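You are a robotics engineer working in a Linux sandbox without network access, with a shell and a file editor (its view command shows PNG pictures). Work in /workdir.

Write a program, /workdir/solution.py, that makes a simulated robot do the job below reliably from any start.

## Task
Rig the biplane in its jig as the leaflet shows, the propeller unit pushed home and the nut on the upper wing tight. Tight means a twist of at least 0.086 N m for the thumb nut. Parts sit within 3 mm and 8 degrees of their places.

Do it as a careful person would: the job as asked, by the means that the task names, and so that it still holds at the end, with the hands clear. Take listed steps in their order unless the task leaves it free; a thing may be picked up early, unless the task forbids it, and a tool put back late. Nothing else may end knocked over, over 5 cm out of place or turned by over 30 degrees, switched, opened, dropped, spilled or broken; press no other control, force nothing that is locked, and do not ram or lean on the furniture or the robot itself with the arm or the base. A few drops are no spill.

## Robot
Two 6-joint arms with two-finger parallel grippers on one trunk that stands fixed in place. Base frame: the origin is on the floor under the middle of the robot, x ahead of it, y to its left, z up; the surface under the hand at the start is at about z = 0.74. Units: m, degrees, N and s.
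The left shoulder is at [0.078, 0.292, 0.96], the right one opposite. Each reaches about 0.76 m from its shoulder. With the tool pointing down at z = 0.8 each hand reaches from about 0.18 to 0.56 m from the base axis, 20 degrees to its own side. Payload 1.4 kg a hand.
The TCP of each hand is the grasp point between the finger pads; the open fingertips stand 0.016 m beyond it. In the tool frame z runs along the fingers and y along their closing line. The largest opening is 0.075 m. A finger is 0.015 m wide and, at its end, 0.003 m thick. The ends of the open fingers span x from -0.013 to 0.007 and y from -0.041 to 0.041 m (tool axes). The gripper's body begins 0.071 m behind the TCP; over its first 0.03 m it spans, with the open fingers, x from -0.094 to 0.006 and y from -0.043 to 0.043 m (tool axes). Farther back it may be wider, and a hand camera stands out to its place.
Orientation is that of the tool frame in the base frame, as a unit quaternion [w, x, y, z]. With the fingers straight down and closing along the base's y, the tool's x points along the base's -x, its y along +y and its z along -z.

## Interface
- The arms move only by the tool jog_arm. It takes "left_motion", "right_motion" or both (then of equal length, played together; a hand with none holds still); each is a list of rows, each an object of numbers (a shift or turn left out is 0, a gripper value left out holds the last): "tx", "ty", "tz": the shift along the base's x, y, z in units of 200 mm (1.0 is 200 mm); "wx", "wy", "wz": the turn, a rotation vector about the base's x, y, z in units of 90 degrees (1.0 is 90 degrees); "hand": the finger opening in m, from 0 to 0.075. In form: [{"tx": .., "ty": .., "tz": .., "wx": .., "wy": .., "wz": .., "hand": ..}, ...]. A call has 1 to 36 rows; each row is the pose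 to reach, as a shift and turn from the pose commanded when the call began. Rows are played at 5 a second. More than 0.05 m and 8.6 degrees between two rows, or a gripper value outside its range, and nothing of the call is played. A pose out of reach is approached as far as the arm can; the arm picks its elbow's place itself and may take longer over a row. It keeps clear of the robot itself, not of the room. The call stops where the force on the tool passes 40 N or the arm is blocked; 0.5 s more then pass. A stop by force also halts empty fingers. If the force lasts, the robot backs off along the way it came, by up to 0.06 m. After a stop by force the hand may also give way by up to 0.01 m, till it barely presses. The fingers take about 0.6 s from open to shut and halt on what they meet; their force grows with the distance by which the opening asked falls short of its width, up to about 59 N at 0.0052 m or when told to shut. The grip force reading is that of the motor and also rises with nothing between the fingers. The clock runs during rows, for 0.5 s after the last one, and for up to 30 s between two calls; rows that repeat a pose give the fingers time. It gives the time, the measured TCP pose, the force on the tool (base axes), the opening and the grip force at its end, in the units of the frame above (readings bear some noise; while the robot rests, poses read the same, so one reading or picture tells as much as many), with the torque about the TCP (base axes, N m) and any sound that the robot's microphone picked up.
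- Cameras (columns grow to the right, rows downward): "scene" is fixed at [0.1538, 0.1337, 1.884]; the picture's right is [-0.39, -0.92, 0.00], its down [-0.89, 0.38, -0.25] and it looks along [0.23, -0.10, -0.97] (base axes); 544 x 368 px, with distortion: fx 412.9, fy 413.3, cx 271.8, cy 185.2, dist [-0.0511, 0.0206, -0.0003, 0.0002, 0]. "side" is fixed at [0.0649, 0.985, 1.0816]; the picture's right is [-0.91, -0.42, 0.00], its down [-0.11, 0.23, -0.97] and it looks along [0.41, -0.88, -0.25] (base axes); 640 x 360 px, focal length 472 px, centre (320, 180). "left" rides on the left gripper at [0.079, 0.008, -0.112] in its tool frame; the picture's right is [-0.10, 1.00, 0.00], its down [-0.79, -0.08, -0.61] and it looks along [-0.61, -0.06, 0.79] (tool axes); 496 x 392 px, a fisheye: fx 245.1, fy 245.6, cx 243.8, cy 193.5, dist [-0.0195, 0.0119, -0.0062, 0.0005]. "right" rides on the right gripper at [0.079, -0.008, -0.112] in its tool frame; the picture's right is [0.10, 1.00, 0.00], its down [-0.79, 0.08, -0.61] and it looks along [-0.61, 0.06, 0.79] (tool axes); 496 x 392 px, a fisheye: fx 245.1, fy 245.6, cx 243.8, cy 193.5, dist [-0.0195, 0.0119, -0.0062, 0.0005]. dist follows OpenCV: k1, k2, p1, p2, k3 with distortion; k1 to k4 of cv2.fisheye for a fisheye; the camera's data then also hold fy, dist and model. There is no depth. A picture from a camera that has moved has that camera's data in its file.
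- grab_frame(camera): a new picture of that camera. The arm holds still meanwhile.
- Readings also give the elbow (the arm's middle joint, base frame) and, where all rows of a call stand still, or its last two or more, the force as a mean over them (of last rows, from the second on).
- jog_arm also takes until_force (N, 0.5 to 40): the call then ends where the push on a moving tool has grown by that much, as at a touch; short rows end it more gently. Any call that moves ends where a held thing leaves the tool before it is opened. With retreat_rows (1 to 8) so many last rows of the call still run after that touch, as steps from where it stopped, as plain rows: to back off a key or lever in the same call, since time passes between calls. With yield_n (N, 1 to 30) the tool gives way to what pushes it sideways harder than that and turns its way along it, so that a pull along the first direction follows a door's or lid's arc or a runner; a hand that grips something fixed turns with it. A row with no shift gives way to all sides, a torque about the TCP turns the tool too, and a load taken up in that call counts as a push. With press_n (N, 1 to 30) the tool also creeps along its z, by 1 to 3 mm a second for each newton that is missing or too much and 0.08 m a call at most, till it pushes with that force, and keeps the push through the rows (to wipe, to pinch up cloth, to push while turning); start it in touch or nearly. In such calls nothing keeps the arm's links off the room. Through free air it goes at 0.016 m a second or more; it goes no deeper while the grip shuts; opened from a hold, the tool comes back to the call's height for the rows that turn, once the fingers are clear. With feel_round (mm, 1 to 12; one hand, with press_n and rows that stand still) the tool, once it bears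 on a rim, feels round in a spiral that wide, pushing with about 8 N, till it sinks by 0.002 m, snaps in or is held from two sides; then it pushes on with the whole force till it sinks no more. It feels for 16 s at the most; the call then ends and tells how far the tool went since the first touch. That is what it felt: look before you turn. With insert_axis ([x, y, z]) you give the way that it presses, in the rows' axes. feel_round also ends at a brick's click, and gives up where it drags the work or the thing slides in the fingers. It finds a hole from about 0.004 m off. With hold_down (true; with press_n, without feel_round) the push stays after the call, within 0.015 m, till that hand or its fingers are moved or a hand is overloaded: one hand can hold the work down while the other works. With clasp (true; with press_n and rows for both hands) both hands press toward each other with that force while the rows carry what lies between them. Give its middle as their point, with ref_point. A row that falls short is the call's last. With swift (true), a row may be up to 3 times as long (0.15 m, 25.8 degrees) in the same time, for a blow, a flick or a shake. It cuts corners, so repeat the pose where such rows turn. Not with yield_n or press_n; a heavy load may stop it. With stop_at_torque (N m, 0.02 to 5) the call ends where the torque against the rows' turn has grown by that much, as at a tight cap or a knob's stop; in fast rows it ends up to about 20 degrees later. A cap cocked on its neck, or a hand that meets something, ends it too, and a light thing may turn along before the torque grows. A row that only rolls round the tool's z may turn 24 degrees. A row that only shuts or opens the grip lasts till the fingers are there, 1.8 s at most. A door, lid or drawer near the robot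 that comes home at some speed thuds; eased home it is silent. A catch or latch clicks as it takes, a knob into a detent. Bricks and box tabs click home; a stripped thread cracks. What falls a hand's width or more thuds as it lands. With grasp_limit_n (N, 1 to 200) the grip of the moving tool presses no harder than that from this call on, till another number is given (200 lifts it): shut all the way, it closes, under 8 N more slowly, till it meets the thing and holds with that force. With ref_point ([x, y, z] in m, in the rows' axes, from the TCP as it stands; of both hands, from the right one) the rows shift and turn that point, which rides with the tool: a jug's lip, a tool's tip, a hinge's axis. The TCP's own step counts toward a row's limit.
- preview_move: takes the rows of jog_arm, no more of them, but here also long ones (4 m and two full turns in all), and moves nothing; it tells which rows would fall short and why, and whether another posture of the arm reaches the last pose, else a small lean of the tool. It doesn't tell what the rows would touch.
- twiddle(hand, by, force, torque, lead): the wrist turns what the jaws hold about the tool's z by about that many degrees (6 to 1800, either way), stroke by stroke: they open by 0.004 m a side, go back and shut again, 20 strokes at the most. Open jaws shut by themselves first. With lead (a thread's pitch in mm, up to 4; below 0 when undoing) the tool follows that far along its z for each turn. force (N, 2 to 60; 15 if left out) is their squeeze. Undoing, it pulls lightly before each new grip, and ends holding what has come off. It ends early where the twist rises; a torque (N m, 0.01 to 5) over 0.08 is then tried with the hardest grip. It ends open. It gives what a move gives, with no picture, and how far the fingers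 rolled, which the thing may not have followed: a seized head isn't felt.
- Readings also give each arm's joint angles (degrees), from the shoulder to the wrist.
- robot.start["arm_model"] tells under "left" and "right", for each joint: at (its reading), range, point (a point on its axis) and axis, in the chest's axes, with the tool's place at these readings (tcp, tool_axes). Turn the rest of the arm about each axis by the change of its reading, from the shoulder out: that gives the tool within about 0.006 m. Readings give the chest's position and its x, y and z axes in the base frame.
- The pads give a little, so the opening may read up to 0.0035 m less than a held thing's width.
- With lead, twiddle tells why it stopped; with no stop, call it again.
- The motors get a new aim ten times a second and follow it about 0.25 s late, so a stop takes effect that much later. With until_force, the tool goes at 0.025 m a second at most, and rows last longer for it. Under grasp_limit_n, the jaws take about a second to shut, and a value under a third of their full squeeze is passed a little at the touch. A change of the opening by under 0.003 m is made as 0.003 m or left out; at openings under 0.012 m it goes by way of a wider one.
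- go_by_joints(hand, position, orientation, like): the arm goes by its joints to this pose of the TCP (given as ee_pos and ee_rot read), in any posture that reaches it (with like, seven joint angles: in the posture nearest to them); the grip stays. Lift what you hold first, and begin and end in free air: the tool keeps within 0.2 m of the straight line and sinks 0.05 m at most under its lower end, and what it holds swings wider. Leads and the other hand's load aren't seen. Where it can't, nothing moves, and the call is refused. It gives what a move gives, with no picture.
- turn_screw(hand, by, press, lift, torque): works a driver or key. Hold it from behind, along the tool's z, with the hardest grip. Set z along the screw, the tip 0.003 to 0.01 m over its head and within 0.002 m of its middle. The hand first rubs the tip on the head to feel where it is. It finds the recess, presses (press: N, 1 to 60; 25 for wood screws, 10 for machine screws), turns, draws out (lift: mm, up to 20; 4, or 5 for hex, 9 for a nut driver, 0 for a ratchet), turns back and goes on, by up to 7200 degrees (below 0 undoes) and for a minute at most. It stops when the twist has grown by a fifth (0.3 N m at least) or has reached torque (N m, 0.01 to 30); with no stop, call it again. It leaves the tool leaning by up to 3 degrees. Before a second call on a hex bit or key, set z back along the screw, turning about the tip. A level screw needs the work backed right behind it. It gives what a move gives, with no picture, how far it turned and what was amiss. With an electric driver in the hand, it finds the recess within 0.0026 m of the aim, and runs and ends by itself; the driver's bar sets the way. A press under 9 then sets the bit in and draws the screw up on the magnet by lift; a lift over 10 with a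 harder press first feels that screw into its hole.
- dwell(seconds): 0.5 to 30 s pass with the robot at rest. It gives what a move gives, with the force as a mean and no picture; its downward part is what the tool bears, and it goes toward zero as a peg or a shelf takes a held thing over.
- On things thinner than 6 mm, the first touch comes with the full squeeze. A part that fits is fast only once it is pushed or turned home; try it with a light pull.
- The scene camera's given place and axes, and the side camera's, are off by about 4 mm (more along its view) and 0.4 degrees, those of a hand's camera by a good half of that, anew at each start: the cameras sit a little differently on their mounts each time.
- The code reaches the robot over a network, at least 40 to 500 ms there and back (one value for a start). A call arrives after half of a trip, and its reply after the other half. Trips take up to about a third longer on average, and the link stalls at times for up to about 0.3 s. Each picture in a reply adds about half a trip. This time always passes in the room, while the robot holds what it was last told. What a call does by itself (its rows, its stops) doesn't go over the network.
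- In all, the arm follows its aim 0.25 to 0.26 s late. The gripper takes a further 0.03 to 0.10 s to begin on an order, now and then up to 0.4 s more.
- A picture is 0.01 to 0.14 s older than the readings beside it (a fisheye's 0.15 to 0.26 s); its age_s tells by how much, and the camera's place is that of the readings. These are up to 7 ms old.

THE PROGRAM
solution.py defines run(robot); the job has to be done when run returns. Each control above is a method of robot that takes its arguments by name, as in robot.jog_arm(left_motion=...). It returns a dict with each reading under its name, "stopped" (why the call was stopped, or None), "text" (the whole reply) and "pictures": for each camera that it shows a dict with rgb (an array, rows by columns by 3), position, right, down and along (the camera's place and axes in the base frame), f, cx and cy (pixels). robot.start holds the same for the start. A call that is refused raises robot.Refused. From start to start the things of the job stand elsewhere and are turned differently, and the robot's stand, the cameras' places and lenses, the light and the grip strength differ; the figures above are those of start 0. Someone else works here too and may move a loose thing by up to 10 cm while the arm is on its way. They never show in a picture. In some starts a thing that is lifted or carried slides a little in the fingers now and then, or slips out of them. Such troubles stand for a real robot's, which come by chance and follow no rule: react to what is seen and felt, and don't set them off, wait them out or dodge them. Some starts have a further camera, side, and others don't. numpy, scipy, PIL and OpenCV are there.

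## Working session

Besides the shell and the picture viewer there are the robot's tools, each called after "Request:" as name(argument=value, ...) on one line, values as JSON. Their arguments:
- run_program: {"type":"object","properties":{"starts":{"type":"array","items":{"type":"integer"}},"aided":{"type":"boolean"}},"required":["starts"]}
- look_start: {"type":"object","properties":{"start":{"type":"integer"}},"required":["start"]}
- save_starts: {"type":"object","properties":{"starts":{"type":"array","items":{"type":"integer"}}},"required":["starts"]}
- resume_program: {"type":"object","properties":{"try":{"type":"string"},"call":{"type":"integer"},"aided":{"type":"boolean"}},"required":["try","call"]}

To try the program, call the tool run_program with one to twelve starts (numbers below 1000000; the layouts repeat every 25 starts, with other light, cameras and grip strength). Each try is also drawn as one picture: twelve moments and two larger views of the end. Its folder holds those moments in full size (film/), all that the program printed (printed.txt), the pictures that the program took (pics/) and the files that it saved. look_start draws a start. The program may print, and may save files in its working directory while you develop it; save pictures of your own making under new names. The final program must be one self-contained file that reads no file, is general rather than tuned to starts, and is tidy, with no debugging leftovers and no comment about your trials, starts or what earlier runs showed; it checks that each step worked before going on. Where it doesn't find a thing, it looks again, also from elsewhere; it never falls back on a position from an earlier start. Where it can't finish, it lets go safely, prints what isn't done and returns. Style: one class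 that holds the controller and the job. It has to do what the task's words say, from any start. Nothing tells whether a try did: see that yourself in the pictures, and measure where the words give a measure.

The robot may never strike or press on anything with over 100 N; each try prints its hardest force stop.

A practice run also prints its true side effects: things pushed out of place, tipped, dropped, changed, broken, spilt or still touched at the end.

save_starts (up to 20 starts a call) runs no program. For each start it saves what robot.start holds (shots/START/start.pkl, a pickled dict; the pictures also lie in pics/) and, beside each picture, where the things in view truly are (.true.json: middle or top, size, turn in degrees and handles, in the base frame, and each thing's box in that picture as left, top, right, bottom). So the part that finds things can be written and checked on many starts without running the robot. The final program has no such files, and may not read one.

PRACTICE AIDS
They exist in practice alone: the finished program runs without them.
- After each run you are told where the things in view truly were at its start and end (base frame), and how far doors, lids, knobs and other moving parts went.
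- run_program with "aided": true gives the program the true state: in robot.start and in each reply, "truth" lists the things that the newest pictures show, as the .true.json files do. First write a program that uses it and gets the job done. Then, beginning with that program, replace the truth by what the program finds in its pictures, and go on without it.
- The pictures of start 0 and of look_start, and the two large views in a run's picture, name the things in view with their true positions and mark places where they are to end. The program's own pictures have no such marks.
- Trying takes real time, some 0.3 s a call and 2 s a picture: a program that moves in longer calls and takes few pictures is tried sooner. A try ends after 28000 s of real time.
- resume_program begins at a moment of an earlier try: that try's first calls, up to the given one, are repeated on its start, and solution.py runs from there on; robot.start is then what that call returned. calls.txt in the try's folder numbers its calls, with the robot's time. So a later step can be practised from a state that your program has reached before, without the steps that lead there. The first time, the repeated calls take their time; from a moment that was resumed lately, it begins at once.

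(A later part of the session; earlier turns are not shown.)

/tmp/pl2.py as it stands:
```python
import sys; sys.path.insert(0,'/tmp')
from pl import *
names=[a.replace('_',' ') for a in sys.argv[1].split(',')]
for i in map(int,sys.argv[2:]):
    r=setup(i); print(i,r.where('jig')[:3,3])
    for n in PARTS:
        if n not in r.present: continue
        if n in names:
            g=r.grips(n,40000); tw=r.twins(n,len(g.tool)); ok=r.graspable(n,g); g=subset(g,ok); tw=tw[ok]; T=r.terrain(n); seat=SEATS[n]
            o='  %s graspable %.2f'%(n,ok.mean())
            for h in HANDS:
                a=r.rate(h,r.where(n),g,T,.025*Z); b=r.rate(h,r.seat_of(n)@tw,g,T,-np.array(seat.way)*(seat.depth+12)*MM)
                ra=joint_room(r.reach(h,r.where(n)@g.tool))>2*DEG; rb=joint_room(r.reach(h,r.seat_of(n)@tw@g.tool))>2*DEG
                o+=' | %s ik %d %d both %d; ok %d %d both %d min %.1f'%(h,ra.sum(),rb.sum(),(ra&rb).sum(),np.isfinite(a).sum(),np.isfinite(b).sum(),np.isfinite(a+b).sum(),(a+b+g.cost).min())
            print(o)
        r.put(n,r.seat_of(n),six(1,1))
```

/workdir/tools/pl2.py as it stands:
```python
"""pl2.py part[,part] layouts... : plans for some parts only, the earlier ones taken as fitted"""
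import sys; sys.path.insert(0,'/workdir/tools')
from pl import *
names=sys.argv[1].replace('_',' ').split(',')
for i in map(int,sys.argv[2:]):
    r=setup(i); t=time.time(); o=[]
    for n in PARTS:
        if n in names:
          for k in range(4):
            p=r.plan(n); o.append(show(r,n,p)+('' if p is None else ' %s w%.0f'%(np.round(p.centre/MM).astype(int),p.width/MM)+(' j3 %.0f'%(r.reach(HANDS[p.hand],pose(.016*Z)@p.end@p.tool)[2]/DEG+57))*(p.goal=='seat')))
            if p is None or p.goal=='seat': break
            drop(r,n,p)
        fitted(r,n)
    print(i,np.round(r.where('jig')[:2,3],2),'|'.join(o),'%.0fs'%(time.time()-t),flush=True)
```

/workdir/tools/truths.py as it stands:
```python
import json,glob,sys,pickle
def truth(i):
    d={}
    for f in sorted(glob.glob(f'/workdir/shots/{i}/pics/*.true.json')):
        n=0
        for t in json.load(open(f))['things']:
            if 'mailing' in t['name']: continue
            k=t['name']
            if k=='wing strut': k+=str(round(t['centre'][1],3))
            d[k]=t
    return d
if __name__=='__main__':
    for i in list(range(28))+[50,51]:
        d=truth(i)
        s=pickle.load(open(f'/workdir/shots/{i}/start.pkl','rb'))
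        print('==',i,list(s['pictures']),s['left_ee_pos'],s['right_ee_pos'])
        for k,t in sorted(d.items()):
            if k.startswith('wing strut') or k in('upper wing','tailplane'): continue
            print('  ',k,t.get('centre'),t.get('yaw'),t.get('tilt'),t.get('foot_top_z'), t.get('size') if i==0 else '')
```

```bash
cd /workdir && cat src/f_move.py src/z_dev.py
```

```text
    # ---- moving

    def terrain(self, *without, extra=()):
        """The height map of the room, the fixtures and the parts that lie still."""
        bodies = [(build(room()), pose())]
        if "bench" in self.present:
            (x0, y0, _), (x1, _, _) = self.shapes["bench"].corners.min(0) / MM, self.shapes["bench"].corners.max(0) / MM
            beyond = [box(x1 + 20, x1 + 300, -900, 900, 0, 900, "grey"), box(x0 - 100, x1, y0 - 600, y0 - 25, 0, 30, "grey"),
                      box(x1 - 190, x1, y0 - 600, y0 - 50, 0, 300, "grey")]
            bodies.append((build(beyond), self.where("bench")))
        bodies += [(self.shapes[name], self.where(name)) for name in self.present if name not in self.riders(*without, *filter(None, self.held()))]
        return height_map(bodies + list(extra))

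    def skins(self, hand, frames, width, load=True):
        """The skin points of an arm at many postures, piece by piece, the coarsest first, with their spacing."""
        for piece in sorted(self.pieces, key=lambda piece: -piece.shape.spacing):
            yield piece, frames[..., piece.link, :, :] @ pose(np.multiply.outer(piece.jaw * width / 2, Y))
        name = self.arms[hand].load
        if name and load:
            yield Bag(link=6, jaw=0, shape=self.shapes[name]), frames[..., 6, :, :] @ inverse(self.where(hand + " tool")) @ self.where(name)

    def fits(self, hand, q, terrain, margin, width=None, load=True, floor=None):
        """Which postures keep a margin from the terrain to the sides and, unless given a floor margin, below."""
        width = self.arms[hand].width if width is None else width
        good = joint_room(q) > 0
        index = np.flatnonzero(good)
        frames, alive = self.frames(hand, q[index]), np.ones(len(index), bool)
        for piece, places in self.skins(hand, frames, np.broadcast_to(width, len(q))[index], load):
            if piece.link > 1 and alive.any():
                spacing, points = piece.shape.spacing, apply(places[alive], piece.shape.skin)
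                below = (margin if floor is None else floor) + 0.25 * max(spacing - 5 * MM, 0)
                alive[alive] = (points[..., 2] - height_at(terrain, points, margin + 0.45 * spacing)).min(1) > below
        good[index] = alive
        return good

    def apart(self, hand, q, gap=0.025, other_q=None, width=None):
        """Which postures keep a gap from the other arm; a wider one from its links, as the controller wants it."""
        other, good = OTHER[hand], np.ones(len(q), bool)
        skins = list(self.skins(other, self.frames(other, other_q), np.array(self.arms[other].width)))
        trees = [cKDTree(np.vstack([apply(place, piece.shape.skin) for piece, place in skins if (piece.link < 6) == limbs])) for limbs in (0, 1)]
        for piece, places in self.skins(hand, self.frames(hand, q), np.full(len(q), self.arms[hand].width if width is None else width)):
            for limbs, tree in enumerate(trees):
                shape, need = piece.shape, gap + 0.3 * piece.shape.spacing + min(1.7 * gap, 0.035) * (limbs != (piece.link < 6))
                close = np.flatnonzero(good & (tree.query(apply(places, shape.middle))[0] < shape.radius + need))
                if len(close):
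                    points = apply(places[close], shape.skin[::max(1, int((0.012 / shape.spacing)**2))])
                    good[close] = tree.query(points, distance_upper_bound=need)[0].min(1) >= need
        return good

    def send(self, hand, targets, opening=None, **options):
        """Plays commanded joint angles as rows.  Gives whether all were played."""
        arm, tools = self.arms[hand], []
        arm.opening = arm.opening if opening is None else opening
        for target in np.clip(targets, JOINT_LOW - 2.5 * DEG, JOINT_HIGH + 2.5 * DEG):
            ends = links(arm.base, np.array([tools[-1] if tools else arm.command, target]))[:, 6]
            step = difference(*ends)
            count = int(max(norm(step[:3]) / 0.046, norm(step[3:]) / (8 * DEG))) + 1
            tools += list(np.linspace(tools[-1] if tools else arm.command, target, count + 1)[1:])
        for first in range(0, len(tools), 36):
            batch = np.array(tools[first:first + 36])
            origin, rows = links(arm.base, arm.command)[6], []
            for tool in links(arm.base, batch)[:, 6]:
                row = difference(tool, origin) / six(200, 90)
                rows.append(dict(zip(("tx", "ty", "tz", "wx", "wy", "wz"), map(float, row)), hand=float(arm.opening)))
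            reply = self.robot.jog_arm(**{hand + "_motion": rows}, **options)
            self.note(reply)
            arm.command = batch[-1]
            halted = reply["stopped"] or "out of reach" in reply["text"]
            if halted:
                self.resume(hand, arm.q)
            self.check_loads()
            if halted:
                return False
        return True

    def check_loads(self):
        """Notices when jaws have lost their part, and expects that to lie below them."""
        for arm in self.arms.values():
            if arm.load and arm.width < 0.6 * arm.grip.width:
                name, place = arm.load, pose(-self.clearance(arm.load) * Z) @ self.where(arm.load)
                arm.load = None
                self.put(name, place, six(3, 7))
                self.unsure.add(name)
                raise RuntimeError(f"the {name} slipped out of the fingers")

    def clearance(self, name):
        """How far a part in a hand is above what lies below it."""
        points = apply(self.where(name), self.shapes[name].skin)
        return max((points[:, 2] - np.maximum(height_at(self.terrain(), points), TABLE)).min(), 0)

    def resume(self, hand, q):
        """Goes to a posture by an absolute order, so that the commanded pose is known again."""
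        arm = self.arms[hand]
        tool = links(arm.base, q)[6]
        like = np.insert(q / DEG * JOINT_SIGNS[hand] + [0, 0, 90, 0, 90, 0], 2, 0)
        turn = np.roll(Rotation.from_matrix(tool[:3, :3]).as_quat(), 1)
        try:
            self.note(self.robot.go_by_joints(hand=hand, position=tool[:3, 3].tolist(), orientation=turn.tolist(), like=like.tolist()))
            arm.command = q
        except self.robot.Refused:
            arm.command = arm.q

    def glide(self, hand, path, pace=1.0, learn=True):
        """Goes through postures, leading each joint by its friction, and comes to rest without a push left."""
        arm = self.arms[hand]
        path = np.vstack([arm.q, path])
        tools = links(arm.base, path)[:, 6]
        lengths = [max(norm(step[:3]) / 0.036, norm(step[3:]) / (6 * DEG), np.abs(b - a).max() / (6 * DEG))
                   for step, a, b in zip(map(difference, tools[1:], tools[:-1]), path[:-1], path[1:])]
        marks = np.r_[0, np.cumsum(lengths) + 1e-9 * np.arange(1, len(path))]
        count = int(1.35 * marks[-1] / pace) + 2
        times = np.linspace(0, 1, count + 1)
        times = marks[-1] * (times - 0.3 * np.sin(2 * np.pi * times) / np.pi)
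        goals = np.stack([np.interp(times, marks, joint) for joint in path.T], 1)
        ahead = np.clip(np.diff(goals, axis=0) / np.diff(times)[:, None] * min(marks[-1], 1) / (0.3 * DEG), -1, 1)
        bias, band = self.friction(hand, goals[1:])
        rows = goals[1:] + bias + ahead * band
        done = self.send(hand, list(rows) + [rows[-1]] * 2 + [path[-1] + bias[-1]])
        if done and learn:
            self.learn_friction(hand, path[-1], ahead[-1] * (np.abs(path[-1] - path[-2]) > 1 * DEG))
        return done

    def learn_friction(self, hand, goal, ways):
        """Corrects the leads by how far the joints that ran these ways fell short of a goal."""
        arm = self.arms[hand]
        short = np.clip(goal - arm.q, -1 * DEG, 1 * DEG) * (np.abs(ways) > 0.99)
        arm.friction = np.clip(arm.friction + 0.12 * np.array([short, short * ways]), *FRICTION_RANGE)

    def learn_creep(self, hand, creep):
        """Shifts the middles of the dead bands against the creep of joints that were to stay still."""
        arm = self.arms[hand]
        arm.friction[0] -= 0.7 * np.clip(creep - np.clip(creep, -0.15 * DEG, 0.15 * DEG), -0.5 * DEG, 0.5 * DEG)
        arm.friction = np.clip(arm.friction, *FRICTION_RANGE)
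        arm.bias, arm.band = self.friction(hand, arm.q)

    def route_is_free(self, hand, path, terrain, margin, care):
        """Whether a path of postures is free, with a margin that narrows toward its two ends, the more with less care."""
        q = np.vstack([np.linspace(a, b, int(np.abs(b - a).max() / (1.2 * DEG)) + 2) for a, b in zip(path[:-1], path[1:])])
        tools = self.frames(hand, q)[:, 6]
        ends = np.min([norm(tools[:, :3, 3] - end[:3, 3]) + 0.05 * norm(rotvec(tools @ inverse(end))) for end in tools[[0, -1]]], 0)
        zones = np.digitize(ends, (0.008 / care, 0.022, 0.036, 0.052))
        margins = {4: (margin, 0.02), 3: (0.008, 0.016), 2: (0.005, 0.012), 1: (0.002, 0.012 * care)}
        return (all(self.fits(hand, q[zones == zone], terrain, side * care).all() for zone, (side, _) in margins.items())
                and all(self.apart(hand, q[zones == zone][::2], gap * care).all() for zone, (_, gap) in margins.items()))

    def set_jaws(self, hand, opening):
        """Opens or shuts empty jaws, after drawing back to where they have room.  Gives whether that could be done."""
        arm, tool, terrain = self.arms[hand], self.where(hand + " tool"), self.terrain()
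        if abs(opening - arm.opening) < 1 * MM:
            return True
        widths = np.linspace(arm.width, opening, 8)
        for up, back in ((0, 0), (0.02, 0.01), (0, 0.04), (0.05, 0.02), (0.03, 0.08), (0.1, 0.03)):
            q = np.tile(self.reach(hand, pose(up * Z) @ tool @ pose(-back * Z)), (8, 1))
            if self.fits(hand, q, terrain, 6 * MM, widths).all() and self.apart(hand, q, 0.012, width=widths).all():
                if up + back == 0 or self.travel(hand, q[0]):
                    return self.send(hand, [arm.command] * 3, opening)
        return self.park(hand) and self.send(hand, [arm.command] * 3, opening)

    def travel(self, hand, goal, opening=None):
        """Goes to a posture by a free way, with the jaws set first if an opening is given.  Gives whether it got there."""
        if opening is not None and not self.set_jaws(hand, opening):
            return False
        terrain = self.terrain()
        start, margin = self.arms[hand].q, 0.012 + min(2 * self.doubt(hand + " tool"), 0.03)
        back, home = np.array([0, -1, 0.2, 0.8, 0, 0]), PARKED * [np.sign(self.arms[hand].base[1, 3]), 1, 1, 1, 1, 1]
        for care, attempt in itertools.product((1, 0.5), range(70)):
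            vias = []
            if attempt:
                wild = min(attempt / 30, 1.5) * (attempt > 4)
                for end in (start, goal):
                    via = end + back * DEG * (5 * attempt if attempt <= 4 else self.rng.uniform(4, 30)) + self.rng.normal(size=6) * 8 * DEG * wild
                    vias.append(np.clip(via, JOINT_LOW + 0.02, JOINT_HIGH - 0.02))
                if attempt > 20 and attempt % 2:
                    vias.insert(1, np.r_[np.mean(vias, 0)[0], home[1:4], np.mean(vias, 0)[4:]] + self.rng.normal(size=6) * 8 * DEG)
            if self.route_is_free(hand, [start] + vias + [goal], terrain, margin, care):
                return self.glide(hand, vias + [goal])
        return False

    def park(self, hand):
        home = PARKED * [np.sign(self.arms[hand].base[1, 3]), 1, 1, 1, 1, 1]
        return norm(self.arms[hand].q - home) < 0.1 or self.travel(hand, home)

    def clear(self, hand):
        """Gets the other arm out of a hand's way, if need be after this one."""
        return self.park(OTHER[hand]) or self.park(hand) and self.park(OTHER[hand])

    def viewpoints(self, hand, target, names, reference="jig", distances=(0.13, 0.22)):
        """Free postures for a hand's camera to look at a point, those first that would tell most about some things."""
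        unknown = [] if "fuselage" in self.present else [(build([box(-150, 330, -460, 300, 0, 100, "grey")]), self.where("bench"))]
        n, arm, terrain = 2500, self.arms[hand], self.terrain(extra=unknown)
        offset = target - arm.base[:3, 3]
        turns = (turned(Z, np.arctan2(offset[1], offset[0])) @ turned(Y, self.rng.uniform(10, 120, n) * DEG)
                 @ turned(Z, self.rng.uniform(-70, 70, n) * DEG) @ turned(X, self.rng.uniform(-115, 115, n) * DEG) @ FLANGE)
        rays = unit(np.c_[self.rng.uniform(-0.45, 0.45, n), self.rng.uniform(-0.65, -0.15, n), np.ones(n)])
        local = apply(self.nodes[hand].anchor, rays * self.rng.uniform(*distances, n)[:, None])
        turns[:, :3, 3] = target - (turns[:, :3, :3] @ local[..., None])[..., 0]
        q = self.reach(hand, turns)
        q = q[joint_room(q) > 4 * DEG][:900]
        q = q[self.fits(hand, q, terrain, 0.014 + min(2 * self.doubt(hand + " tool"), 0.03))][:150]
        q = q[self.apart(hand, q, 0.04)][:30]
        return q[np.argsort(self.doubts_from(hand, q, target, names, reference) * (1 + 0.04 * norm(q - arm.q)))]

    def doubts_from(self, hand, postures, target, names, reference):
        """The doubt about some things near a point that would be left after a look from each posture."""
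        nearby = [name for name in self.present if name in names + [reference]
                  or name not in ("bench", "leaflet") and norm(self.middle(name) - target) < 0.2]
        arm, doubts = self.arms[hand], []
        here, state, covariance = arm.q, self.state, self.covariance
        for posture in postures:
            self.state, self.covariance, arm.q = state.copy(), covariance.copy(), here
            self.assume(hand, posture)
            learnt = self.forecast(hand, nearby)
            doubts.append(sum(self.doubt(name, reference, learnt) for name in names))
        self.state, self.covariance, arm.q = state, covariance, here
        return np.array(doubts)

    def forecast(self, camera, names):
        """The covariance that a picture of these things would leave."""
        edges = self.edges_of(camera, names, 10)
        if not len(edges.depth):
            return self.covariance
        rows = self.edge_rows(camera, edges)[2]
        weighted = rows.T * np.minimum(edges.contrast / 0.5, 1)**2 / self.edge_noise(camera, edges)
        return np.linalg.solve(np.eye(len(self.state)) + self.covariance @ weighted @ rows, self.covariance)

    def view(self, hand, target, names, **options):
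        """Brings a hand's camera to a good place for a look at a point.  Gives whether it got there."""
        if self.arms[hand].load is None:
            self.set_jaws(hand, OPEN)
        return any(self.travel(hand, q) for q in self.viewpoints(hand, target, names, **options)[:4])



# ======================================================= development harness
import os, pickle, time, traceback, json
np.set_printoptions(precision=2, suppress=True, linewidth=200)
SHORT = {"lower wing": "LW", "upper wing": "UW", "left strut": "LS", "right strut": "RS"}
KEEP_OUT = ("robot", "shapes", "pieces")


def log(*a):
    with open("log.txt", "a") as f:
        print("[%d]" % Spy.calls, *a, file=f)


def ypr(m):
    return Rotation.from_matrix(m[:3, :3]).as_euler("ZYX", degrees=True)


def mmdeg(v):
    return np.r_[v[:3] / MM, v[3:] / DEG]


class Spy:
    calls = 0

    def __init__(s, robot):
        s._r, s.start, s.Refused, s.last = robot, robot.start, robot.Refused, robot.start

    def __getattr__(s, k):
        f = getattr(s._r, k)

        def call(**kw):
            Spy.calls += 1
            try:
                reply = f(**kw)
            except s.Refused as e:
                log("REFUSED", k, str(e)[:300])
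                raise
            if k != "grab_frame":
                s.last = reply
            if "sound" in reply["text"].lower() or "heard" in reply["text"].lower():
                log("SOUND", [line for line in reply["text"].split("\n") if "sound" in line.lower() or "heard" in line.lower()])
            if reply.get("stopped") or "out of reach" in reply["text"]:
                log("STOP", k, reply["stopped"] or "out of reach")
            with open("replies.pkl", "ab") as g:
                pickle.dump((Spy.calls, k, kw, {a: b for a, b in reply.items() if a != "pictures"}), g)
            return reply
        return call


class Dev(Rigger):
    def memory(self):
        return {k: v for k, v in vars(self).items() if k not in KEEP_OUT}

    def snap(self, shot):
        os.makedirs("snaps", exist_ok=True)
        light = Bag(**{**vars(shot), "image": shot.image.astype(np.uint8)})
        memory = {**self.memory(), "covariance": self.covariance.astype(np.float32)}
        pickle.dump((memory, light), open("snaps/%04d.pkl" % shot.call, "wb"))

    def shoot(self, camera):
        shot = super().shoot(camera)
        shot.call = Spy.calls
        self.snap(shot)
        return shot

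    def look(self, camera, *a, **k):
        t = time.process_time()
        shot = super().look(camera, *a, **k)
        self.snap(shot)
        log("look", camera, "q %.2f" % (shot.quality or 0), " ".join("%s %d/%.2f" % (SHORT.get(n, n[:3]), s.count, s.fit) for n, s in shot.seen.items() if s.count > 3 and (n in PARTS or n == "jig")))
        return shot

    def search(self, shot, name, *a, **k):
        found = super().search(shot, name, *a, **k)
        log("search", name, shot.camera, found, *((self.relative(name),) if found else ()))
        self.snap(shot)
        return found

    def settle(self, hand, goal, tolerance):
        c = Spy.calls
        done = super().settle(hand, goal, tolerance)
        log("settle", hand, done, mmdeg(difference(goal, self.where(hand + " tool"))), "in %d" % (Spy.calls - c))
        return done

    def travel(self, hand, goal, *a):
        t = time.process_time()
        done = super().travel(hand, goal, *a)
        if not done or time.process_time() - t > 3:
            log("travel", hand, done, goal / DEG, "%.1fs" % (time.process_time() - t))
        return done

    def nudge(self, hand, step):
        q = self.arms[hand].q
        super().nudge(hand, step)
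        log("      nudge", step / DEG, "got", (self.arms[hand].q - q) / DEG)

    def refit(self, shot, name):
        before, place = shot.seen[name].fit, self.where(name)
        super().refit(shot, name)
        if shot.seen[name].fit != before:
            log("refit", name, "%.2f -> %.2f" % (before, shot.seen[name].fit), mmdeg(difference(self.where(name), place)))

    def show(self, name, tag=""):
        log("   ", tag, "gaps", (self.gaps(name) / MM).ravel(), "rot", rotvec(inverse(self.seat_of(name)) @ self.where(name)) / DEG, "doubt %.2f" % (self.doubt(name, SEATS[name].on) / MM))

    def plan(self, name, *a, **k):
        t = time.process_time()
        p = super().plan(name, *a, **k)
        if p is None:
            log("plan", name, "NONE")
        else:
            log("plan", name, HANDS[p.hand], p.goal, "%.1f" % p.total, "lean %.0f %.0f" % tuple(np.degrees(np.arccos(-(m @ p.tool)[2, 2])) for m in (p.start, p.end)),
                "at", p.centre / MM, "%.1fs" % (time.process_time() - t))
        return p

    def take(self, name, carry):
        done = super().take(name, carry)
        hand = HANDS[carry.hand]
        log("take", name, done, "width %.1f" % (self.arms[hand].width / MM), "force", self.robot.last[hand + "_finger_force"],
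            "off plan", mmdeg(difference(self.where(name) @ carry.twin @ carry.tool, self.where(hand + " tool"))))
        return done

    def inspect(self, name):
        found = super().inspect(name)
        log("inspect", name, found, *((self.relative(name), "doubt %.1f" % (self.doubt(name) / MM)) if found else ()))
        return found

    def put_down(self, hand):
        name = self.arms[hand].load
        done = super().put_down(hand)
        log("put_down", name, done, self.relative(name))
        return done

    def set_aside(self, hand):
        log("set_aside", self.arms[hand].load)
        return super().set_aside(hand)

    def relative(self, name, reference="jig"):
        m = inverse(self.where(reference)) @ self.where(name)
        return np.r_[m[:3, 3] / MM, ypr(m)]

    def checkpoint(self, label):
        os.makedirs("marks", exist_ok=True)
        pickle.dump(self.memory(), open("marks/%04d.pkl" % Spy.calls, "wb"))
        log("MARK", label, "clock", self.robot.last.get("clock"), "cpu %.0f" % time.process_time(), time.strftime("%H:%M:%S"))


def make(robot, cls):
    robot = Spy(robot)
    if os.path.exists("/workdir/resume.txt"):
        folder, call = open("/workdir/resume.txt").read().split()
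        Spy.calls = int(call)
        robot.start = pickle.load(open("/workdir/runs/%s/start.pkl" % folder, "rb"))
        pickle.dump(robot.start, open("start.pkl", "wb"))
        r = cls(robot)
        vars(r).update(pickle.load(open("/workdir/runs/%s/marks/%04d.pkl" % (folder, int(call)), "rb")))
        return r, True
    pickle.dump(robot.start, open("start.pkl", "wb"))
    return cls(robot), False


def single_thread():
    import ctypes
    cv2.setNumThreads(1)
        lib = ctypes.CDLL(path)
        for name in ("openblas_set_num_threads", "openblas_set_num_threads64_", "scipy_openblas_set_num_threads64_", "scipy_openblas_set_num_threads"):
            if hasattr(lib, name):
                getattr(lib, name)(1)


def run(robot):
    single_thread()
    r, resumed = make(robot, globals().get("Trial", Dev))
    try:
        r.work() if not hasattr(r, "trial") else r.trial(resumed)
    except Exception:
        log(traceback.format_exc())
        print(traceback.format_exc()[-100:])
    r.checkpoint("end")
```

```bash
cd /workdir && export OMP_NUM_THREADS=1 OPENBLAS_NUM_THREADS=1; grep -E "plan prop|MARK .*prop" runs/045_start318/log.txt runs/045_start305/log.txt runs/045_start303/log.txt runs/045_start324/log.txt runs/045_start325/log.txt | cut -c1-200; (timeout 400 python3 tools/pl.py 18 5 > /tmp/g1.txt 2>&1) & (timeout 400 python3 tools/pl2.py propeller 5 0 3 24 4 10 > /tmp/g2.txt 2>&1); wait; cat /tmp/g1.txt /tmp/g2.txt
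```

```text
runs/045_start318/log.txt:[51] plan propeller right seat 2.9 lean 28 28 at [-11.41   0.     3.72] 4.5s
runs/045_start318/log.txt:[314] plan propeller right seat 2.7 lean 28 29 at [-13.09   0.     5.5 ] 3.7s
runs/045_start318/log.txt:[343] plan propeller right seat 3.1 lean 18 18 at [-12.51   0.     5.61] 3.3s
runs/045_start318/log.txt:[345] plan propeller right seat 3.0 lean 20 21 at [-12.7    0.     5.69] 3.7s
runs/045_start318/log.txt:[364] plan propeller right seat 4.6 lean 15 18 at [-12.51   0.     5.51] 3.7s
runs/045_start318/log.txt:[381] plan propeller right seat 5.3 lean 8 10 at [-13.73   0.     5.9 ] 2.5s
runs/045_start318/log.txt:[399] plan propeller left spot 5.2 lean 5 5 at [-9.13  0.    3.11] 7.4s
runs/045_start318/log.txt:[423] plan propeller left seat 3.1 lean 17 18 at [-14.     0.     5.63] 3.6s
runs/045_start318/log.txt:[439] MARK ready propeller clock 939.9 cpu 158 19:06:43
runs/045_start318/log.txt:[459] MARK entered propeller clock 955.5 cpu 162 19:07:16
runs/045_start318/log.txt:[466] MARK inserted propeller clock 967.1 cpu 164 19:07:34
runs/045_start305/log.txt:[54] plan propeller right seat 3.2 lean 25 24 at [-13.23   0.     3.89] 4.2s
runs/045_start305/log.txt:[306] plan propeller right seat 2.7 lean 21 23 at [-11.83   0.     5.68] 3.9s
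runs/045_start305/log.txt:[328] MARK ready propeller clock 659.0 cpu 110 19:02:21
runs/045_start305/log.txt:[354] MARK entered propeller clock 681.8 cpu 116 19:03:04
runs/045_start305/log.txt:[357] MARK inserted propeller clock 685.3 cpu 117 19:03:10
runs/045_start305/log.txt:[378] MARK fitted propeller clock 737.3 cpu 119 19:03:48
runs/045_start303/log.txt:[52] plan propeller right seat 2.7 lean 26 26 at [-12.62   0.     5.37] 3.5s
runs/045_start303/log.txt:[372] plan propeller right seat 2.9 lean 31 31 at [-11.54   0.     5.36] 3.5s
runs/045_start303/log.txt:[388] MARK ready propeller clock 776.0 cpu 117 19:03:39
runs/045_start303/log.txt:[413] MARK entered propeller clock 798.4 cpu 123 19:04:22
runs/045_start303/log.txt:[416] MARK inserted propeller clock 801.7 cpu 123 19:04:29
runs/045_start303/log.txt:[437] MARK fitted propeller clock 851.1 cpu 126 19:05:04
runs/045_start324/log.txt:[56] plan propeller right seat 2.9 lean 27 27 at [-13.55   0.     5.02] 3.0s
runs/045_start325/log.txt:[59] plan propeller right seat 3.0 lean 25 24 at [-13.54   0.     6.  ] 3.0s
runs/045_start325/log.txt:[378] plan propeller right seat 2.8 lean 26 25 at [-12.43   0.     5.25] 3.2s
runs/045_start325/log.txt:[395] MARK ready propeller clock 919.5 cpu 136 19:06:46
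runs/045_start325/log.txt:[603] MARK entered propeller clock 1162.9 cpu 186 19:13:29
runs/045_start325/log.txt:[606] MARK inserted propeller clock 1167.3 cpu 187 19:13:37
runs/045_start325/log.txt:[627] MARK fitted propeller clock 1219.3 cpu 190 19:14:14
18 early fus r>SPOT 3 L26|early pro r>SPOT 42 L10|low l 1 L9|fus r 1 L38|tai l 6 L13|fin r 1 L53|pro r>SPOT 43 L29|pro r>SPOT 43 L20|pro r>SPOT 43 L20|pyl r 2 L33|lef r 2 L66|rig r 0 L7|upp l 1 L15|nut r 3 L35 69s
5 early fus l>SPOT 3 L0|low l 1 L2|fus r 0 L28|tai l 6 L1|fin r 2 L54|pro r 7 L13|pyl r 2 L35|lef r 2 L65|rig r 0 L11|upp l 1 L4|nut r 2 L23 39s
5 [0.42 0.12] pro r 5 L12 [-13   0   5] w22 j3 17 4s
0 [0.46 0.12] pro r 3 L27 [-13   0   4] w22 j3 24 3s
3 [0.46 0.12] pro r 3 L28 [-12   0   5] w22 j3 25 3s
24 [0.46 0.12] pro r 3 L27 [-12   0   6] w22 j3 23 3s
4 [ 0.42 -0.08] pro r>SPOT 11 L5 [-10   0   6] w22|pro l>SPOT 43 L3 [-10   0   5] w22|pro r>SPOT 43 L3 [-6  0  4] w22|pro r 5 L11 [-14   0   6] w22 j3 75 33s
10 [0.42 0.06] pro r 4 L13 [-13   0   6] w22 j3 39 4s
```

```bash
cd /workdir && grep -n -A14 "^def room" src/b_models.py; grep -n -A22 "^def propeller" src/b_models.py; grep -n -A22 "^def fuselage" src/b_models.py; grep -n -B1 -A28 "^def arm_pieces\|^def gripper" src/b_models.py | head -80; sed -n 300,425p runs/045_start318/log.txt >/dev/null; V='nudge|look|swing' tools/lg.sh 045_start318 314 475 | cut -c1-200
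```

```text
45:def room():
46-    """The robot's stand, mast and shoulders, with the berth that its controller gives them, and a floor for the hands."""
47-    return [box(-100, 179, -480, 480, 0, 930, "grey"), box(-100, 65, -65, 65, 0, 1900, "grey"), box(-100, 1020, -920, 920, 0, 600, "grey")] + [
48-        rod(60, k * 300, 72, 0, 1060, "grey") for k in BOTH]
49-
50-
51-def bench():
52-    return [box(-150, 332, -469, 488.6, -25, 0, "green")]
53-
54-
55-def jig():
56-    plate, top, post, thick, wide, notch, ears = 8.6, 44.8, 80, 3, 16, 58.4, 63.5
57-    solids = [box(-68, 135.7, -110, 110, 0, plate, "mdf"),
58-              box(post - thick, post + thick, -wide, wide, plate, notch, "mdf", "burnt", 0)]
59-    for k in BOTH:
158:def propeller():
159-    front, half, bevel, hub, thick, pitch = -20, 10.8, 1.1, -26.5, 0.9, 0.4
160-    cowling = [(front / 2 + i * (-front / 2 - a), j * (half - b), k * (half - c))
161-               for a, b, c in bevel * (1 - np.eye(3)) for i, j, k in itertools.product(BOTH, repeat=3)]
162-    blades = [hull([(hub - i * pitch * w + j * thick, k * y, k * i * w) for y, w in ((3.8, 2.4), (20, 6.1), (39.7, 5.5), (48, 1.8))
163-                    for i in BOTH for j in BOTH], "orange") for k in BOTH]
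164-    spinner = hull([(x, y, z) for x, r in ((front, 4.1), (-28.5, 4.1), (-34, 1.1)) for y, z in ring(0, 0, r, 10)], "orange")
165-    return [hull(cowling, "steel"), prism(mirrored([(0, 6), (12.8, 6), (14, 4.7)]), -5.9, 5.9, "birch", "burnt"), spinner] + blades
166-
167-
168-def pylon():
169-    top = 22
170-    return [prism([(i * x, j * y) for x, y in ((17, 4.4), (16, 6)) for i in BOTH for j in BOTH], 0, top, "birch")] + [
171-        mark(oblong(k * 9, 0, 2.3, 2.3), z, "hole") for k in BOTH for z in (0, top)]
172-
173-
174-def nut():
175-    neck, top = 3.5, 12.8
176-    return [rod(0, 0, 9.9, neck, top, "yellow", n=20), rod(0, 0, 6.5, 0, neck, "yellow", n=12)] + [mark(ring(0, 0, 2.1, 8), z, "hole") for z in (0, top)]
177-
178-
179-def finger(k, *corners):
180-    """A piece of a finger from corners (x, inner y, outer y, z)."""
122:def fuselage():
123-    nose, kink, waist, boom, end, wide, slim, top, belly, deck, under = -57.9, -42.5, 38, 72.3, 135, 13, 7.7, 28, -4.9, 24.4, 10.2
124-    notch, lip, tail, axle, low, track = 26.2, 27.8, 116, -44, -23, 32
125-    sides = [[(nose, 0), (waist, 0), (waist, top), (kink, top), (nose, 25.9)],
126-             [(nose, 0), (nose, -3.2), (kink, belly), (-lip, belly), (-notch, -3), (-notch, 0)],
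127-             [(notch, 0), (notch, -3), (lip, belly), (waist, belly), (waist, 0)]]
128-    solids = [prism(outline, -wide, wide, "blue", None, 1) for outline in sides]
129-    solids += [hull([(x, k * w, z) for x, w, *levels in ((waist, wide, belly, top), (boom, slim, under, deck)) for k in BOTH for z in levels], "blue"),
130-               box(boom, end, -slim, slim, under, deck, "blue"),
131-               rod(-13, 0, 1.9, top, 62.8, "steel"),
132-               hull([(x, y, z) for r, z in ((2.1, top), (2.1, 54.3), (0.7, 56.8)) for x, y in ring(5, 0, r, 8)], "birch"),
133-               mark(ring(29, 0, 7.5, 14), top, "grey"), mark(oblong(tail, 0, 6.4, 1.7), deck, "hole"),
134-               mark(oblong(0, 13, 7.2, 6.5), nose, "hole", 0),
135-               prism([(116.5, under), (123.5, under), (132.7, -1.2), (128.5, -1.2)], -1.5, 1.5, "walnut", None, 1)]
136-    for k in BOTH:
137-        solids += [rod(tail + k * 13, 0, 1.5, deck, 28.4, "birch", n=6), mark(oblong(-9.3, 12, 46.5, 2.1), k * wide, "cream", 1),
138-                   rod(axle, low, 14, k * (track - 2), k * (track + 2), "black", 1, 14),
139-                   mark(ring(axle, low, 8.3, 12), k * (track + 2.3), "cream", 1),
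140-                   prism([(k * 6.5, belly), (k * 13, belly), (k * (track - 2), low + 0.5), (k * (track - 2), low - 5)], axle - 4, axle + 4, "walnut", None, 0)]
141-    return solids
142-
143-
144-def strut():
[314] look right q 0.77 LS 34/0.77 RS 22/0.70 pro 92/0.75 nut 6/0.52
[314] inspect propeller True [ -43.9  -365.4    31.44    0.06   -0.19    0.06] doubt 0.4
[314] plan propeller right seat 2.7 lean 28 29 at [-13.09   0.     5.5 ] 3.7s
[317] look right q 0.65 jig 79/0.59 LW 57/0.47 tai 11/0.40 fin 10/0.53 LS 29/0.51 RS 25/0.58 fus 51/0.46 pro 87/0.78 nut 11/0.47
[318] settle right True [ 0.5   0.52  0.51  0.22 -0.1  -0.27] in 1
[319] look right q 0.64 jig 72/0.58 LW 53/0.44 tai 11/0.34 fin 10/0.60 LS 28/0.54 RS 22/0.57 fus 34/0.38 pro 92/0.74 nut 7/0.51
[321]       nudge [ 0.    0.    0.    0.27  0.   -0.19] got [ 0.07 -0.01 -0.03  0.23 -0.04 -0.13]
[321] settle right True [-0.45 -0.46 -0.34  0.21 -0.11 -0.18] in 2
[322] look right q 0.65 jig 63/0.56 LW 47/0.39 tai 8/0.23 fin 11/0.58 LS 26/0.53 RS 25/0.56 fus 21/0.54 pro 96/0.70 nut 4/0.55
[325] look right q 0.68 jig 74/0.64 LW 50/0.45 tai 11/0.43 fin 10/0.65 RS 21/0.60 fus 34/0.43 nut 14/0.60 pro 82/0.73
[325] take propeller True width 21.2 force 27.6 off plan [ 0.34 -0.52 -0.93 -0.4  -1.66  0.3 ]
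[325] travel right False [ 63.02  45.77 -12.7   41.82 -23.76  63.25] 1.2s
[325] TROUBLE there is no way to the seat of the propeller
[325] MARK trouble clock 606.1 cpu 115 19:02:03
[329] look left q 0.73 jig 81/0.66 LW 67/0.60 tai 32/0.70 fin 24/0.78 LS 10/0.85 RS 9/0.82 fus 160/0.76 pyl 6/0.79 nut 12/0.66 pro 9/0.63
[333] look right q 0.64 jig 75/0.62 LW 100/0.50 tai 33/0.67 fin 22/0.72 UW 19/0.78 fus 163/0.69 pro 83/0.60
[333]     confirm fin gaps [ 0.11  0.02 -0.23  0.11 -0.05 -0.31] rot [-0.25  0.36 -0.35] doubt 0.31
[333]     confirm fuselage gaps [ 0.54 -0.13 -0.09  0.54 -0.23 -0.16] rot [ 0.04  0.05 -0.06] doubt 0.25
[333]     confirm lower wing gaps [ 0.   -0.25  0.36 -0.23 -0.25  0.38] rot [0.01 0.06 0.12] doubt 0.26
[333] set_aside propeller
[335] look right q 0.57 jig 31/0.71 LW 50/0.60 fus 107/0.51 pro 87/0.55
[336] settle right True [-0.25 -0.2  -0.93 -0.06  0.24  0.03] in 1
[339] look right q 0.60 jig 29/0.71 LW 104/0.60 fus 105/0.54 pro 84/0.66
[339] put_down propeller True [-129.47  -68.38   10.05  166.01    0.71    1.45]
[343] look left q 0.58 jig 76/0.44 LW 49/0.50 tai 39/0.59 fin 12/0.61 fus 171/0.62 pro 104/0.59
[343] search propeller left True [-128.68  -68.56   11.72  164.54   -0.34   -0.28]
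[343] inspect propeller True [-128.24  -68.5    10.54  164.42   -0.01   -0.1 ] doubt 0.9
[343] plan propeller right seat 3.1 lean 18 18 at [-12.51   0.     5.61] 3.3s
[345] look left q 0.64 jig 28/0.72 LW 106/0.53 fus 97/0.57 pro 63/0.71
[345] inspect propeller True [-128.46  -68.4    10.82  164.34    0.56    0.01] doubt 0.4
[345] plan propeller right seat 3.0 lean 20 21 at [-12.7    0.     5.69] 3.7s
[350] look right q 0.63 jig 29/0.73 LW 83/0.58 fus 119/0.61 pro 84/0.64
[351] settle right True [-0.2   0.73  0.22  0.14  0.02 -0.02] in 1
[352] look right q 0.61 jig 30/0.70 LW 87/0.57 fus 109/0.54 pro 89/0.63
[358] settle right False [-1.71  0.49 -6.61  0.18 -0.1   0.05] in 6
[359] take propeller False width 38.4 force 0.1 off plan [-11.94   3.28 -35.22  -0.6   -0.07   3.63]
[364] refit propeller 0.26 -> 0.66 [-1.2  -2.47 -0.23 -0.65  1.32  6.29]
[364] look left q 0.53 jig 68/0.49 LW 50/0.44 tai 21/0.50 fin 12/0.81 LS 10/0.72 RS 8/0.61 fus 198/0.55 pro 85/0.66 nut 14/0.65
[364] inspect propeller True [-129.71  -70.92   10.6   170.78   -0.51    0.97] doubt 0.7
[364] plan propeller right seat 4.6 lean 15 18 at [-12.51   0.     5.51] 3.7s
[368] look right q 0.60 jig 31/0.75 LW 68/0.56 fus 125/0.60 pro 104/0.55
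[369] settle right True [-0.13 -0.76 -0.57 -0.08  0.05 -0.07] in 1
[370] look right q 0.59 jig 34/0.74 LW 51/0.55 fus 118/0.56 pro 116/0.57
[376] settle right False [-2.18 -0.52 -4.11 -0.35  0.24 -0.65] in 6
[377] take propeller False width 38.4 force 0.0 off plan [ -8.96   2.33 -32.07  -0.     2.98   6.16]
[381] refit propeller 0.30 -> 0.69 [-0.32 -0.33 -0.24 -0.26 -0.06  5.25]
[381] look left q 0.56 jig 103/0.57 LW 81/0.46 tai 17/0.63 fin 7/0.53 fus 136/0.57 pro 95/0.69 nut 18/0.65
[381] inspect propeller True [-130.25  -71.15   10.39  176.7     0.53    0.48] doubt 0.7
[381] plan propeller right seat 5.3 lean 8 10 at [-13.73   0.     5.9 ] 2.5s
[385] look right q 0.58 jig 38/0.80 LW 49/0.56 fus 118/0.58 pro 104/0.48
[386] settle right True [-0.71  0.11 -0.47 -0.02  0.32  0.16] in 1
[387] look right q 0.59 jig 30/0.82 LW 48/0.55 fus 119/0.56 pro 111/0.55
[393] settle right False [-1.   -0.12 -3.61 -0.07  0.15  0.05] in 6
[394] take propeller False width 38.4 force 0.1 off plan [ -5.81   1.16 -32.88  -0.31   1.35   7.49]
[399] look left q 0.55 jig 29/0.67 LW 37/0.55 LS 12/0.78 RS 7/0.52 fus 70/0.56 pro 90/0.43 pyl 4/0.45
[399] inspect propeller True [-130.54  -71.6    11.07  177.18   -0.32    0.28] doubt 0.3
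[399] plan propeller left spot 5.2 lean 5 5 at [-9.13  0.    3.11] 7.4s
[402] look left q 0.55 jig 62/0.47 LW 37/0.55 LS 18/0.72 RS 18/0.62 UW 36/0.60 fus 20/0.28 pro 70/0.45 pyl 8/0.60
[403] settle left True [-0.77  1.8   0.26  0.32  0.04  0.01] in 1
[404] look left q 0.53 jig 53/0.49 LW 37/0.54 LS 20/0.71 RS 19/0.58 UW 31/0.56 fus 33/0.28 pro 81/0.41 pyl 8/0.56
[406]       nudge [-0.25  0.    0.    0.18  0.48  0.  ] got [-0.29 -0.03  0.03  0.07  0.45  0.03]
[407]       nudge [0.   0.   0.   0.   0.   0.47] got [ 0.02  0.   -0.01 -0.01 -0.03  0.48]
[408]       nudge [ 0.    0.    0.    0.23  0.11 -0.61] got [-0.04 -0.   -0.01  0.1   0.19 -0.7 ]
[409]       nudge [0.   0.   0.   0.21 0.   0.  ] got [-0.01 -0.    0.01  0.33  0.03  0.03]
[409] settle left True [ 0.14 -0.25 -0.98 -0.57  0.31  0.05] in 5
[410] look left q 0.52 jig 47/0.43 LW 40/0.49 LS 20/0.72 RS 20/0.64 UW 30/0.56 fus 29/0.28 pro 81/0.45 pyl 8/0.60
[413] look left q 0.56 jig 50/0.45 LW 37/0.52 LS 20/0.70 RS 19/0.63 UW 35/0.56 fus 35/0.33 pyl 8/0.65 pro 72/0.62
[413] take propeller True width 21.2 force 26.3 off plan [ 0.69 -3.08 -1.33 -0.54 -1.1  -0.07]
[415] look left q 0.54 jig 63/0.64 LW 101/0.54 UW 17/0.68 fus 48/0.41 pro 74/0.64
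[416] settle left True [ 0.21  0.33 -0.63  0.07  0.15 -0.01] in 1
[419] look left q 0.54 jig 65/0.61 LW 112/0.53 UW 11/0.72 fus 54/0.47 pro 72/0.71
[419] put_down propeller True [ -99.13  131.49   10.21 -111.47   -0.56    0.75]
[423] look left q 0.58 jig 105/0.45 LW 72/0.43 tai 12/0.38 fin 14/0.57 UW 59/0.82 fus 105/0.53 pro 81/0.72 nut 7/0.68
[423] search propeller left True [ -99.29  132.63   11.39 -111.07    1.05   -0.16]
[423] inspect propeller True [ -99.38  131.54   10.51 -110.75    1.12    0.09] doubt 0.9
[423] plan propeller left seat 3.1 lean 17 18 at [-14.     0.     5.63] 3.6s
[426] look left q 0.60 jig 83/0.51 LW 98/0.48 tai 19/0.65 fin 6/0.63 LS 5/0.75 RS 7/0.70 UW 30/0.78 fus 114/0.65 pro 100/0.63 pyl 5/0.72
[427] settle left True [ 1.04  0.45 -0.18  0.22 -0.18  0.13] in 1
[428] look left q 0.61 jig 79/0.52 LW 92/0.53 tai 12/0.63 LS 3/0.77 RS 6/0.60 UW 36/0.77 fus 113/0.63 pro 113/0.62 pyl 5/0.66
[429] settle left True [ 0.75 -0.49  0.16  0.12 -0.18 -0.16] in 1
[430] look left q 0.57 jig 77/0.45 LW 94/0.53 tai 8/0.59 RS 3/0.77 UW 34/0.73 fus 97/0.61 pro 129/0.56 nut 4/0.51
[433] look left q 0.60 jig 85/0.57 LW 110/0.49 tai 16/0.64 fin 4/0.73 LS 4/0.61 RS 7/0.65 UW 23/0.79 fus 137/0.63 pyl 5/0.72 pro 116/0.55
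[433] take propeller True width 21.2 force 27.5 off plan [-2.86  0.91 -0.32 -0.73  0.2  -0.56]
[435] look left q 0.58 jig 60/0.57 LW 76/0.47 LS 18/0.68 RS 17/0.58 UW 61/0.62 fus 29/0.46 pyl 6/0.47 pro 112/0.60
[438] look left q 0.59 jig 60/0.63 LW 76/0.53 LS 18/0.61 RS 17/0.48 UW 60/0.63 fus 29/0.47 pyl 6/0.56 pro 110/0.60
[439] look right q 0.58 jig 108/0.65 LW 126/0.49 tai 18/0.44 fin 20/0.73 UW 3/0.86 fus 152/0.57 nut 17/0.52 pro 37/0.52
[439] MARK ready propeller clock 939.9 cpu 158 19:06:43
[440] look left q 0.59 jig 59/0.63 LW 77/0.51 LS 18/0.62 RS 17/0.50 UW 60/0.61 fus 29/0.49 pyl 6/0.53 pro 109/0.60
[441] look right q 0.58 jig 108/0.65 LW 126/0.50 tai 18/0.42 fin 20/0.72 UW 3/0.85 fus 153/0.56 nut 16/0.50 pro 38/0.52
[441]     miss 4.91 gaps [-32.     5.37  -3.94 -32.05   5.37  -3.76] rot [0.87 0.94 0.26] doubt 0.37
[443] look left q 0.59 jig 81/0.58 LW 88/0.54 LS 17/0.63 RS 16/0.50 UW 57/0.58 fus 44/0.50 pyl 6/0.72 pro 113/0.55
[444] look right q 0.59 jig 108/0.65 LW 126/0.51 tai 18/0.42 fin 20/0.69 UW 3/0.86 fus 153/0.58 nut 16/0.53 pro 38/0.54
[444]     miss 1.82 gaps [-19.28   1.86  -0.89 -19.19   1.86  -0.75] rot [ 0.64  0.89 -0.41] doubt 0.35
[445]       nudge [-0.33  0.    0.    0.    0.   -0.33] got [-0.49  0.   -0.05  0.04  0.   -0.18]
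[446] look left q 0.60 jig 79/0.61 LW 85/0.56 LS 16/0.59 RS 17/0.52 UW 56/0.60 fus 43/0.50 pyl 6/0.71 pro 113/0.55
[447] look right q 0.59 jig 108/0.67 LW 126/0.51 tai 18/0.44 fin 22/0.69 UW 3/0.85 fus 152/0.58 nut 16/0.54 pro 39/0.51
[447]     miss 1.52 gaps [-21.26  -1.41  -0.82 -21.07  -1.42  -0.69] rot [ 0.61  0.89 -0.91] doubt 0.34
[448]       nudge [0.   0.   0.   0.   0.51 0.16] got [-0.03 -0.01  0.01  0.02  0.56  0.08]
[449] look left q 0.59 jig 83/0.59 LW 84/0.53 LS 16/0.61 RS 17/0.53 UW 56/0.57 fus 42/0.50 pyl 6/0.69 pro 112/0.55
[450] look right q 0.59 jig 107/0.66 LW 127/0.52 tai 18/0.42 fin 24/0.67 UW 3/0.83 fus 151/0.57 nut 16/0.51 pro 39/0.54
[450]     miss 0.32 gaps [-20.4   -0.16  -0.68 -20.23  -0.16  -0.47] rot [ 0.98  0.56 -0.81] doubt 0.33
[451]       nudge [ 0.22  0.    0.   -0.33  0.    0.  ] got [ 0.47  0.01 -0.01 -0.44 -0.   -0.1 ]
[451]     edging gaps [-17.01   0.9   -0.27 -16.96   0.9   -0.13] rot [ 0.67  0.18 -0.24] doubt 0.78
[452]       nudge [ 0.07  0.    0.   -0.46  0.    0.  ] got [ 0.12 -0.02  0.02 -0.46  0.01  0.02]
[452]     edging gaps [-14.87   0.39   0.16 -14.84   0.39   0.24] rot [ 0.42 -0.21 -0.13] doubt 1.00
[453]       nudge [ 0.14  0.    0.   -0.4   0.    0.  ] got [ 0.12 -0.03 -0.   -0.27  0.01  0.01]
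[453]     edging gaps [-13.27   0.23   0.6  -13.27   0.23   0.66] rot [ 0.25 -0.49 -0.02] doubt 1.15
[454]       nudge [ 0.16  0.    0.   -0.38  0.    0.  ] got [ 0.09  0.05 -0.03 -0.07  0.01 -0.01]
[454]     edging gaps [-12.5    0.51   0.51 -12.52   0.51   0.55] rot [ 0.23 -0.55  0.09] doubt 1.25
[455]       nudge [ 0.07  0.    0.   -0.33  0.    0.  ] got [ 0.03 -0.    0.02 -0.07 -0.02  0.01]
[455]     edging gaps [-12.24   0.54   0.47 -12.27   0.54   0.51] rot [ 0.18 -0.59  0.12] doubt 1.31
[456]       nudge [ 0.    0.    0.   -0.28  0.    0.  ] got [ 0.05 -0.03 -0.02 -0.39 -0.05  0.05]
[456]     edging gaps [-10.51  -0.45   1.08 -10.53  -0.45   1.06] rot [-0.09 -0.93  0.11] doubt 1.38
[458] refit fuselage 0.28 -> 0.42 [-3.03 -0.42  2.11 -1.21  1.43  0.05]
[458] reseat fuselage 0.42 0.42 [-2.64 -0.56  2.9  -2.39 -0.48  0.42]
[458] look left q 0.57 jig 91/0.59 LW 95/0.55 LS 16/0.58 RS 18/0.52 UW 54/0.62 fus 50/0.42 pyl 6/0.68 pro 109/0.53
[459] look right q 0.59 jig 104/0.66 LW 127/0.52 nut 18/0.48 tai 19/0.45 fin 24/0.70 fus 144/0.58 pro 37/0.51
[459]     swung gaps [-11.63   0.47  -0.71 -11.6    0.47  -0.59] rot [ 0.6  -1.6  -0.15] doubt 0.41
[459] MARK entered propeller clock 955.5 cpu 162 19:07:16
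[461] look left q 0.57 jig 99/0.52 LW 105/0.53 LS 16/0.57 RS 18/0.50 UW 51/0.61 fus 56/0.36 pyl 6/0.75 pro 107/0.48
[462] look right q 0.58 jig 105/0.66 LW 127/0.53 tai 18/0.42 fin 24/0.65 fus 144/0.55 nut 18/0.50 pro 20/0.43
[462]     lowered gaps [-0.45  1.58 -1.65 -0.45  1.58 -1.56] rot [ 0.39 -0.37 -0.02] doubt 0.35
[465] look left q 0.58 jig 99/0.55 LW 104/0.55 LS 17/0.57 RS 18/0.49 UW 51/0.60 fus 55/0.39 pyl 6/0.72 pro 108/0.47
[466] look right q 0.59 jig 104/0.67 LW 126/0.54 tai 18/0.43 fin 24/0.65 UW 3/0.61 fus 144/0.58 nut 19/0.52 pro 21/0.48
[466]     shaken gaps [-0.14  0.92 -1.22 -0.13  0.92 -1.19] rot [ 0.13 -0.37 -0.04] doubt 0.34
[466] MARK inserted propeller clock 967.1 cpu 164 19:07:34
[469] look left q 0.59 jig 98/0.54 LW 127/0.52 tai 18/0.60 LS 16/0.66 RS 16/0.51 UW 57/0.66 fus 92/0.49 pyl 7/0.74 pro 90/0.08
[470] look right q 0.58 jig 103/0.63 LW 126/0.54 tai 18/0.43 fin 25/0.68 UW 3/0.84 fus 148/0.56 nut 19/0.53 pro 33/0.22
[470]     confirm propeller gaps [-0.11  0.8  -0.86 -0.1   0.8  -0.85] rot [ 0.08 -0.18 -0.07] doubt 2.25
[474] look left q 0.61 jig 97/0.53 LW 111/0.58 tai 37/0.63 fin 9/0.70 LS 14/0.60 RS 17/0.55 UW 54/0.64 fus 77/0.51 pyl 8/0.57 nut 19/0.58 pro 82/0.08
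[474] search propeller left True [-111.65  -23.36   14.41  145.68   -0.01    0.09]
```

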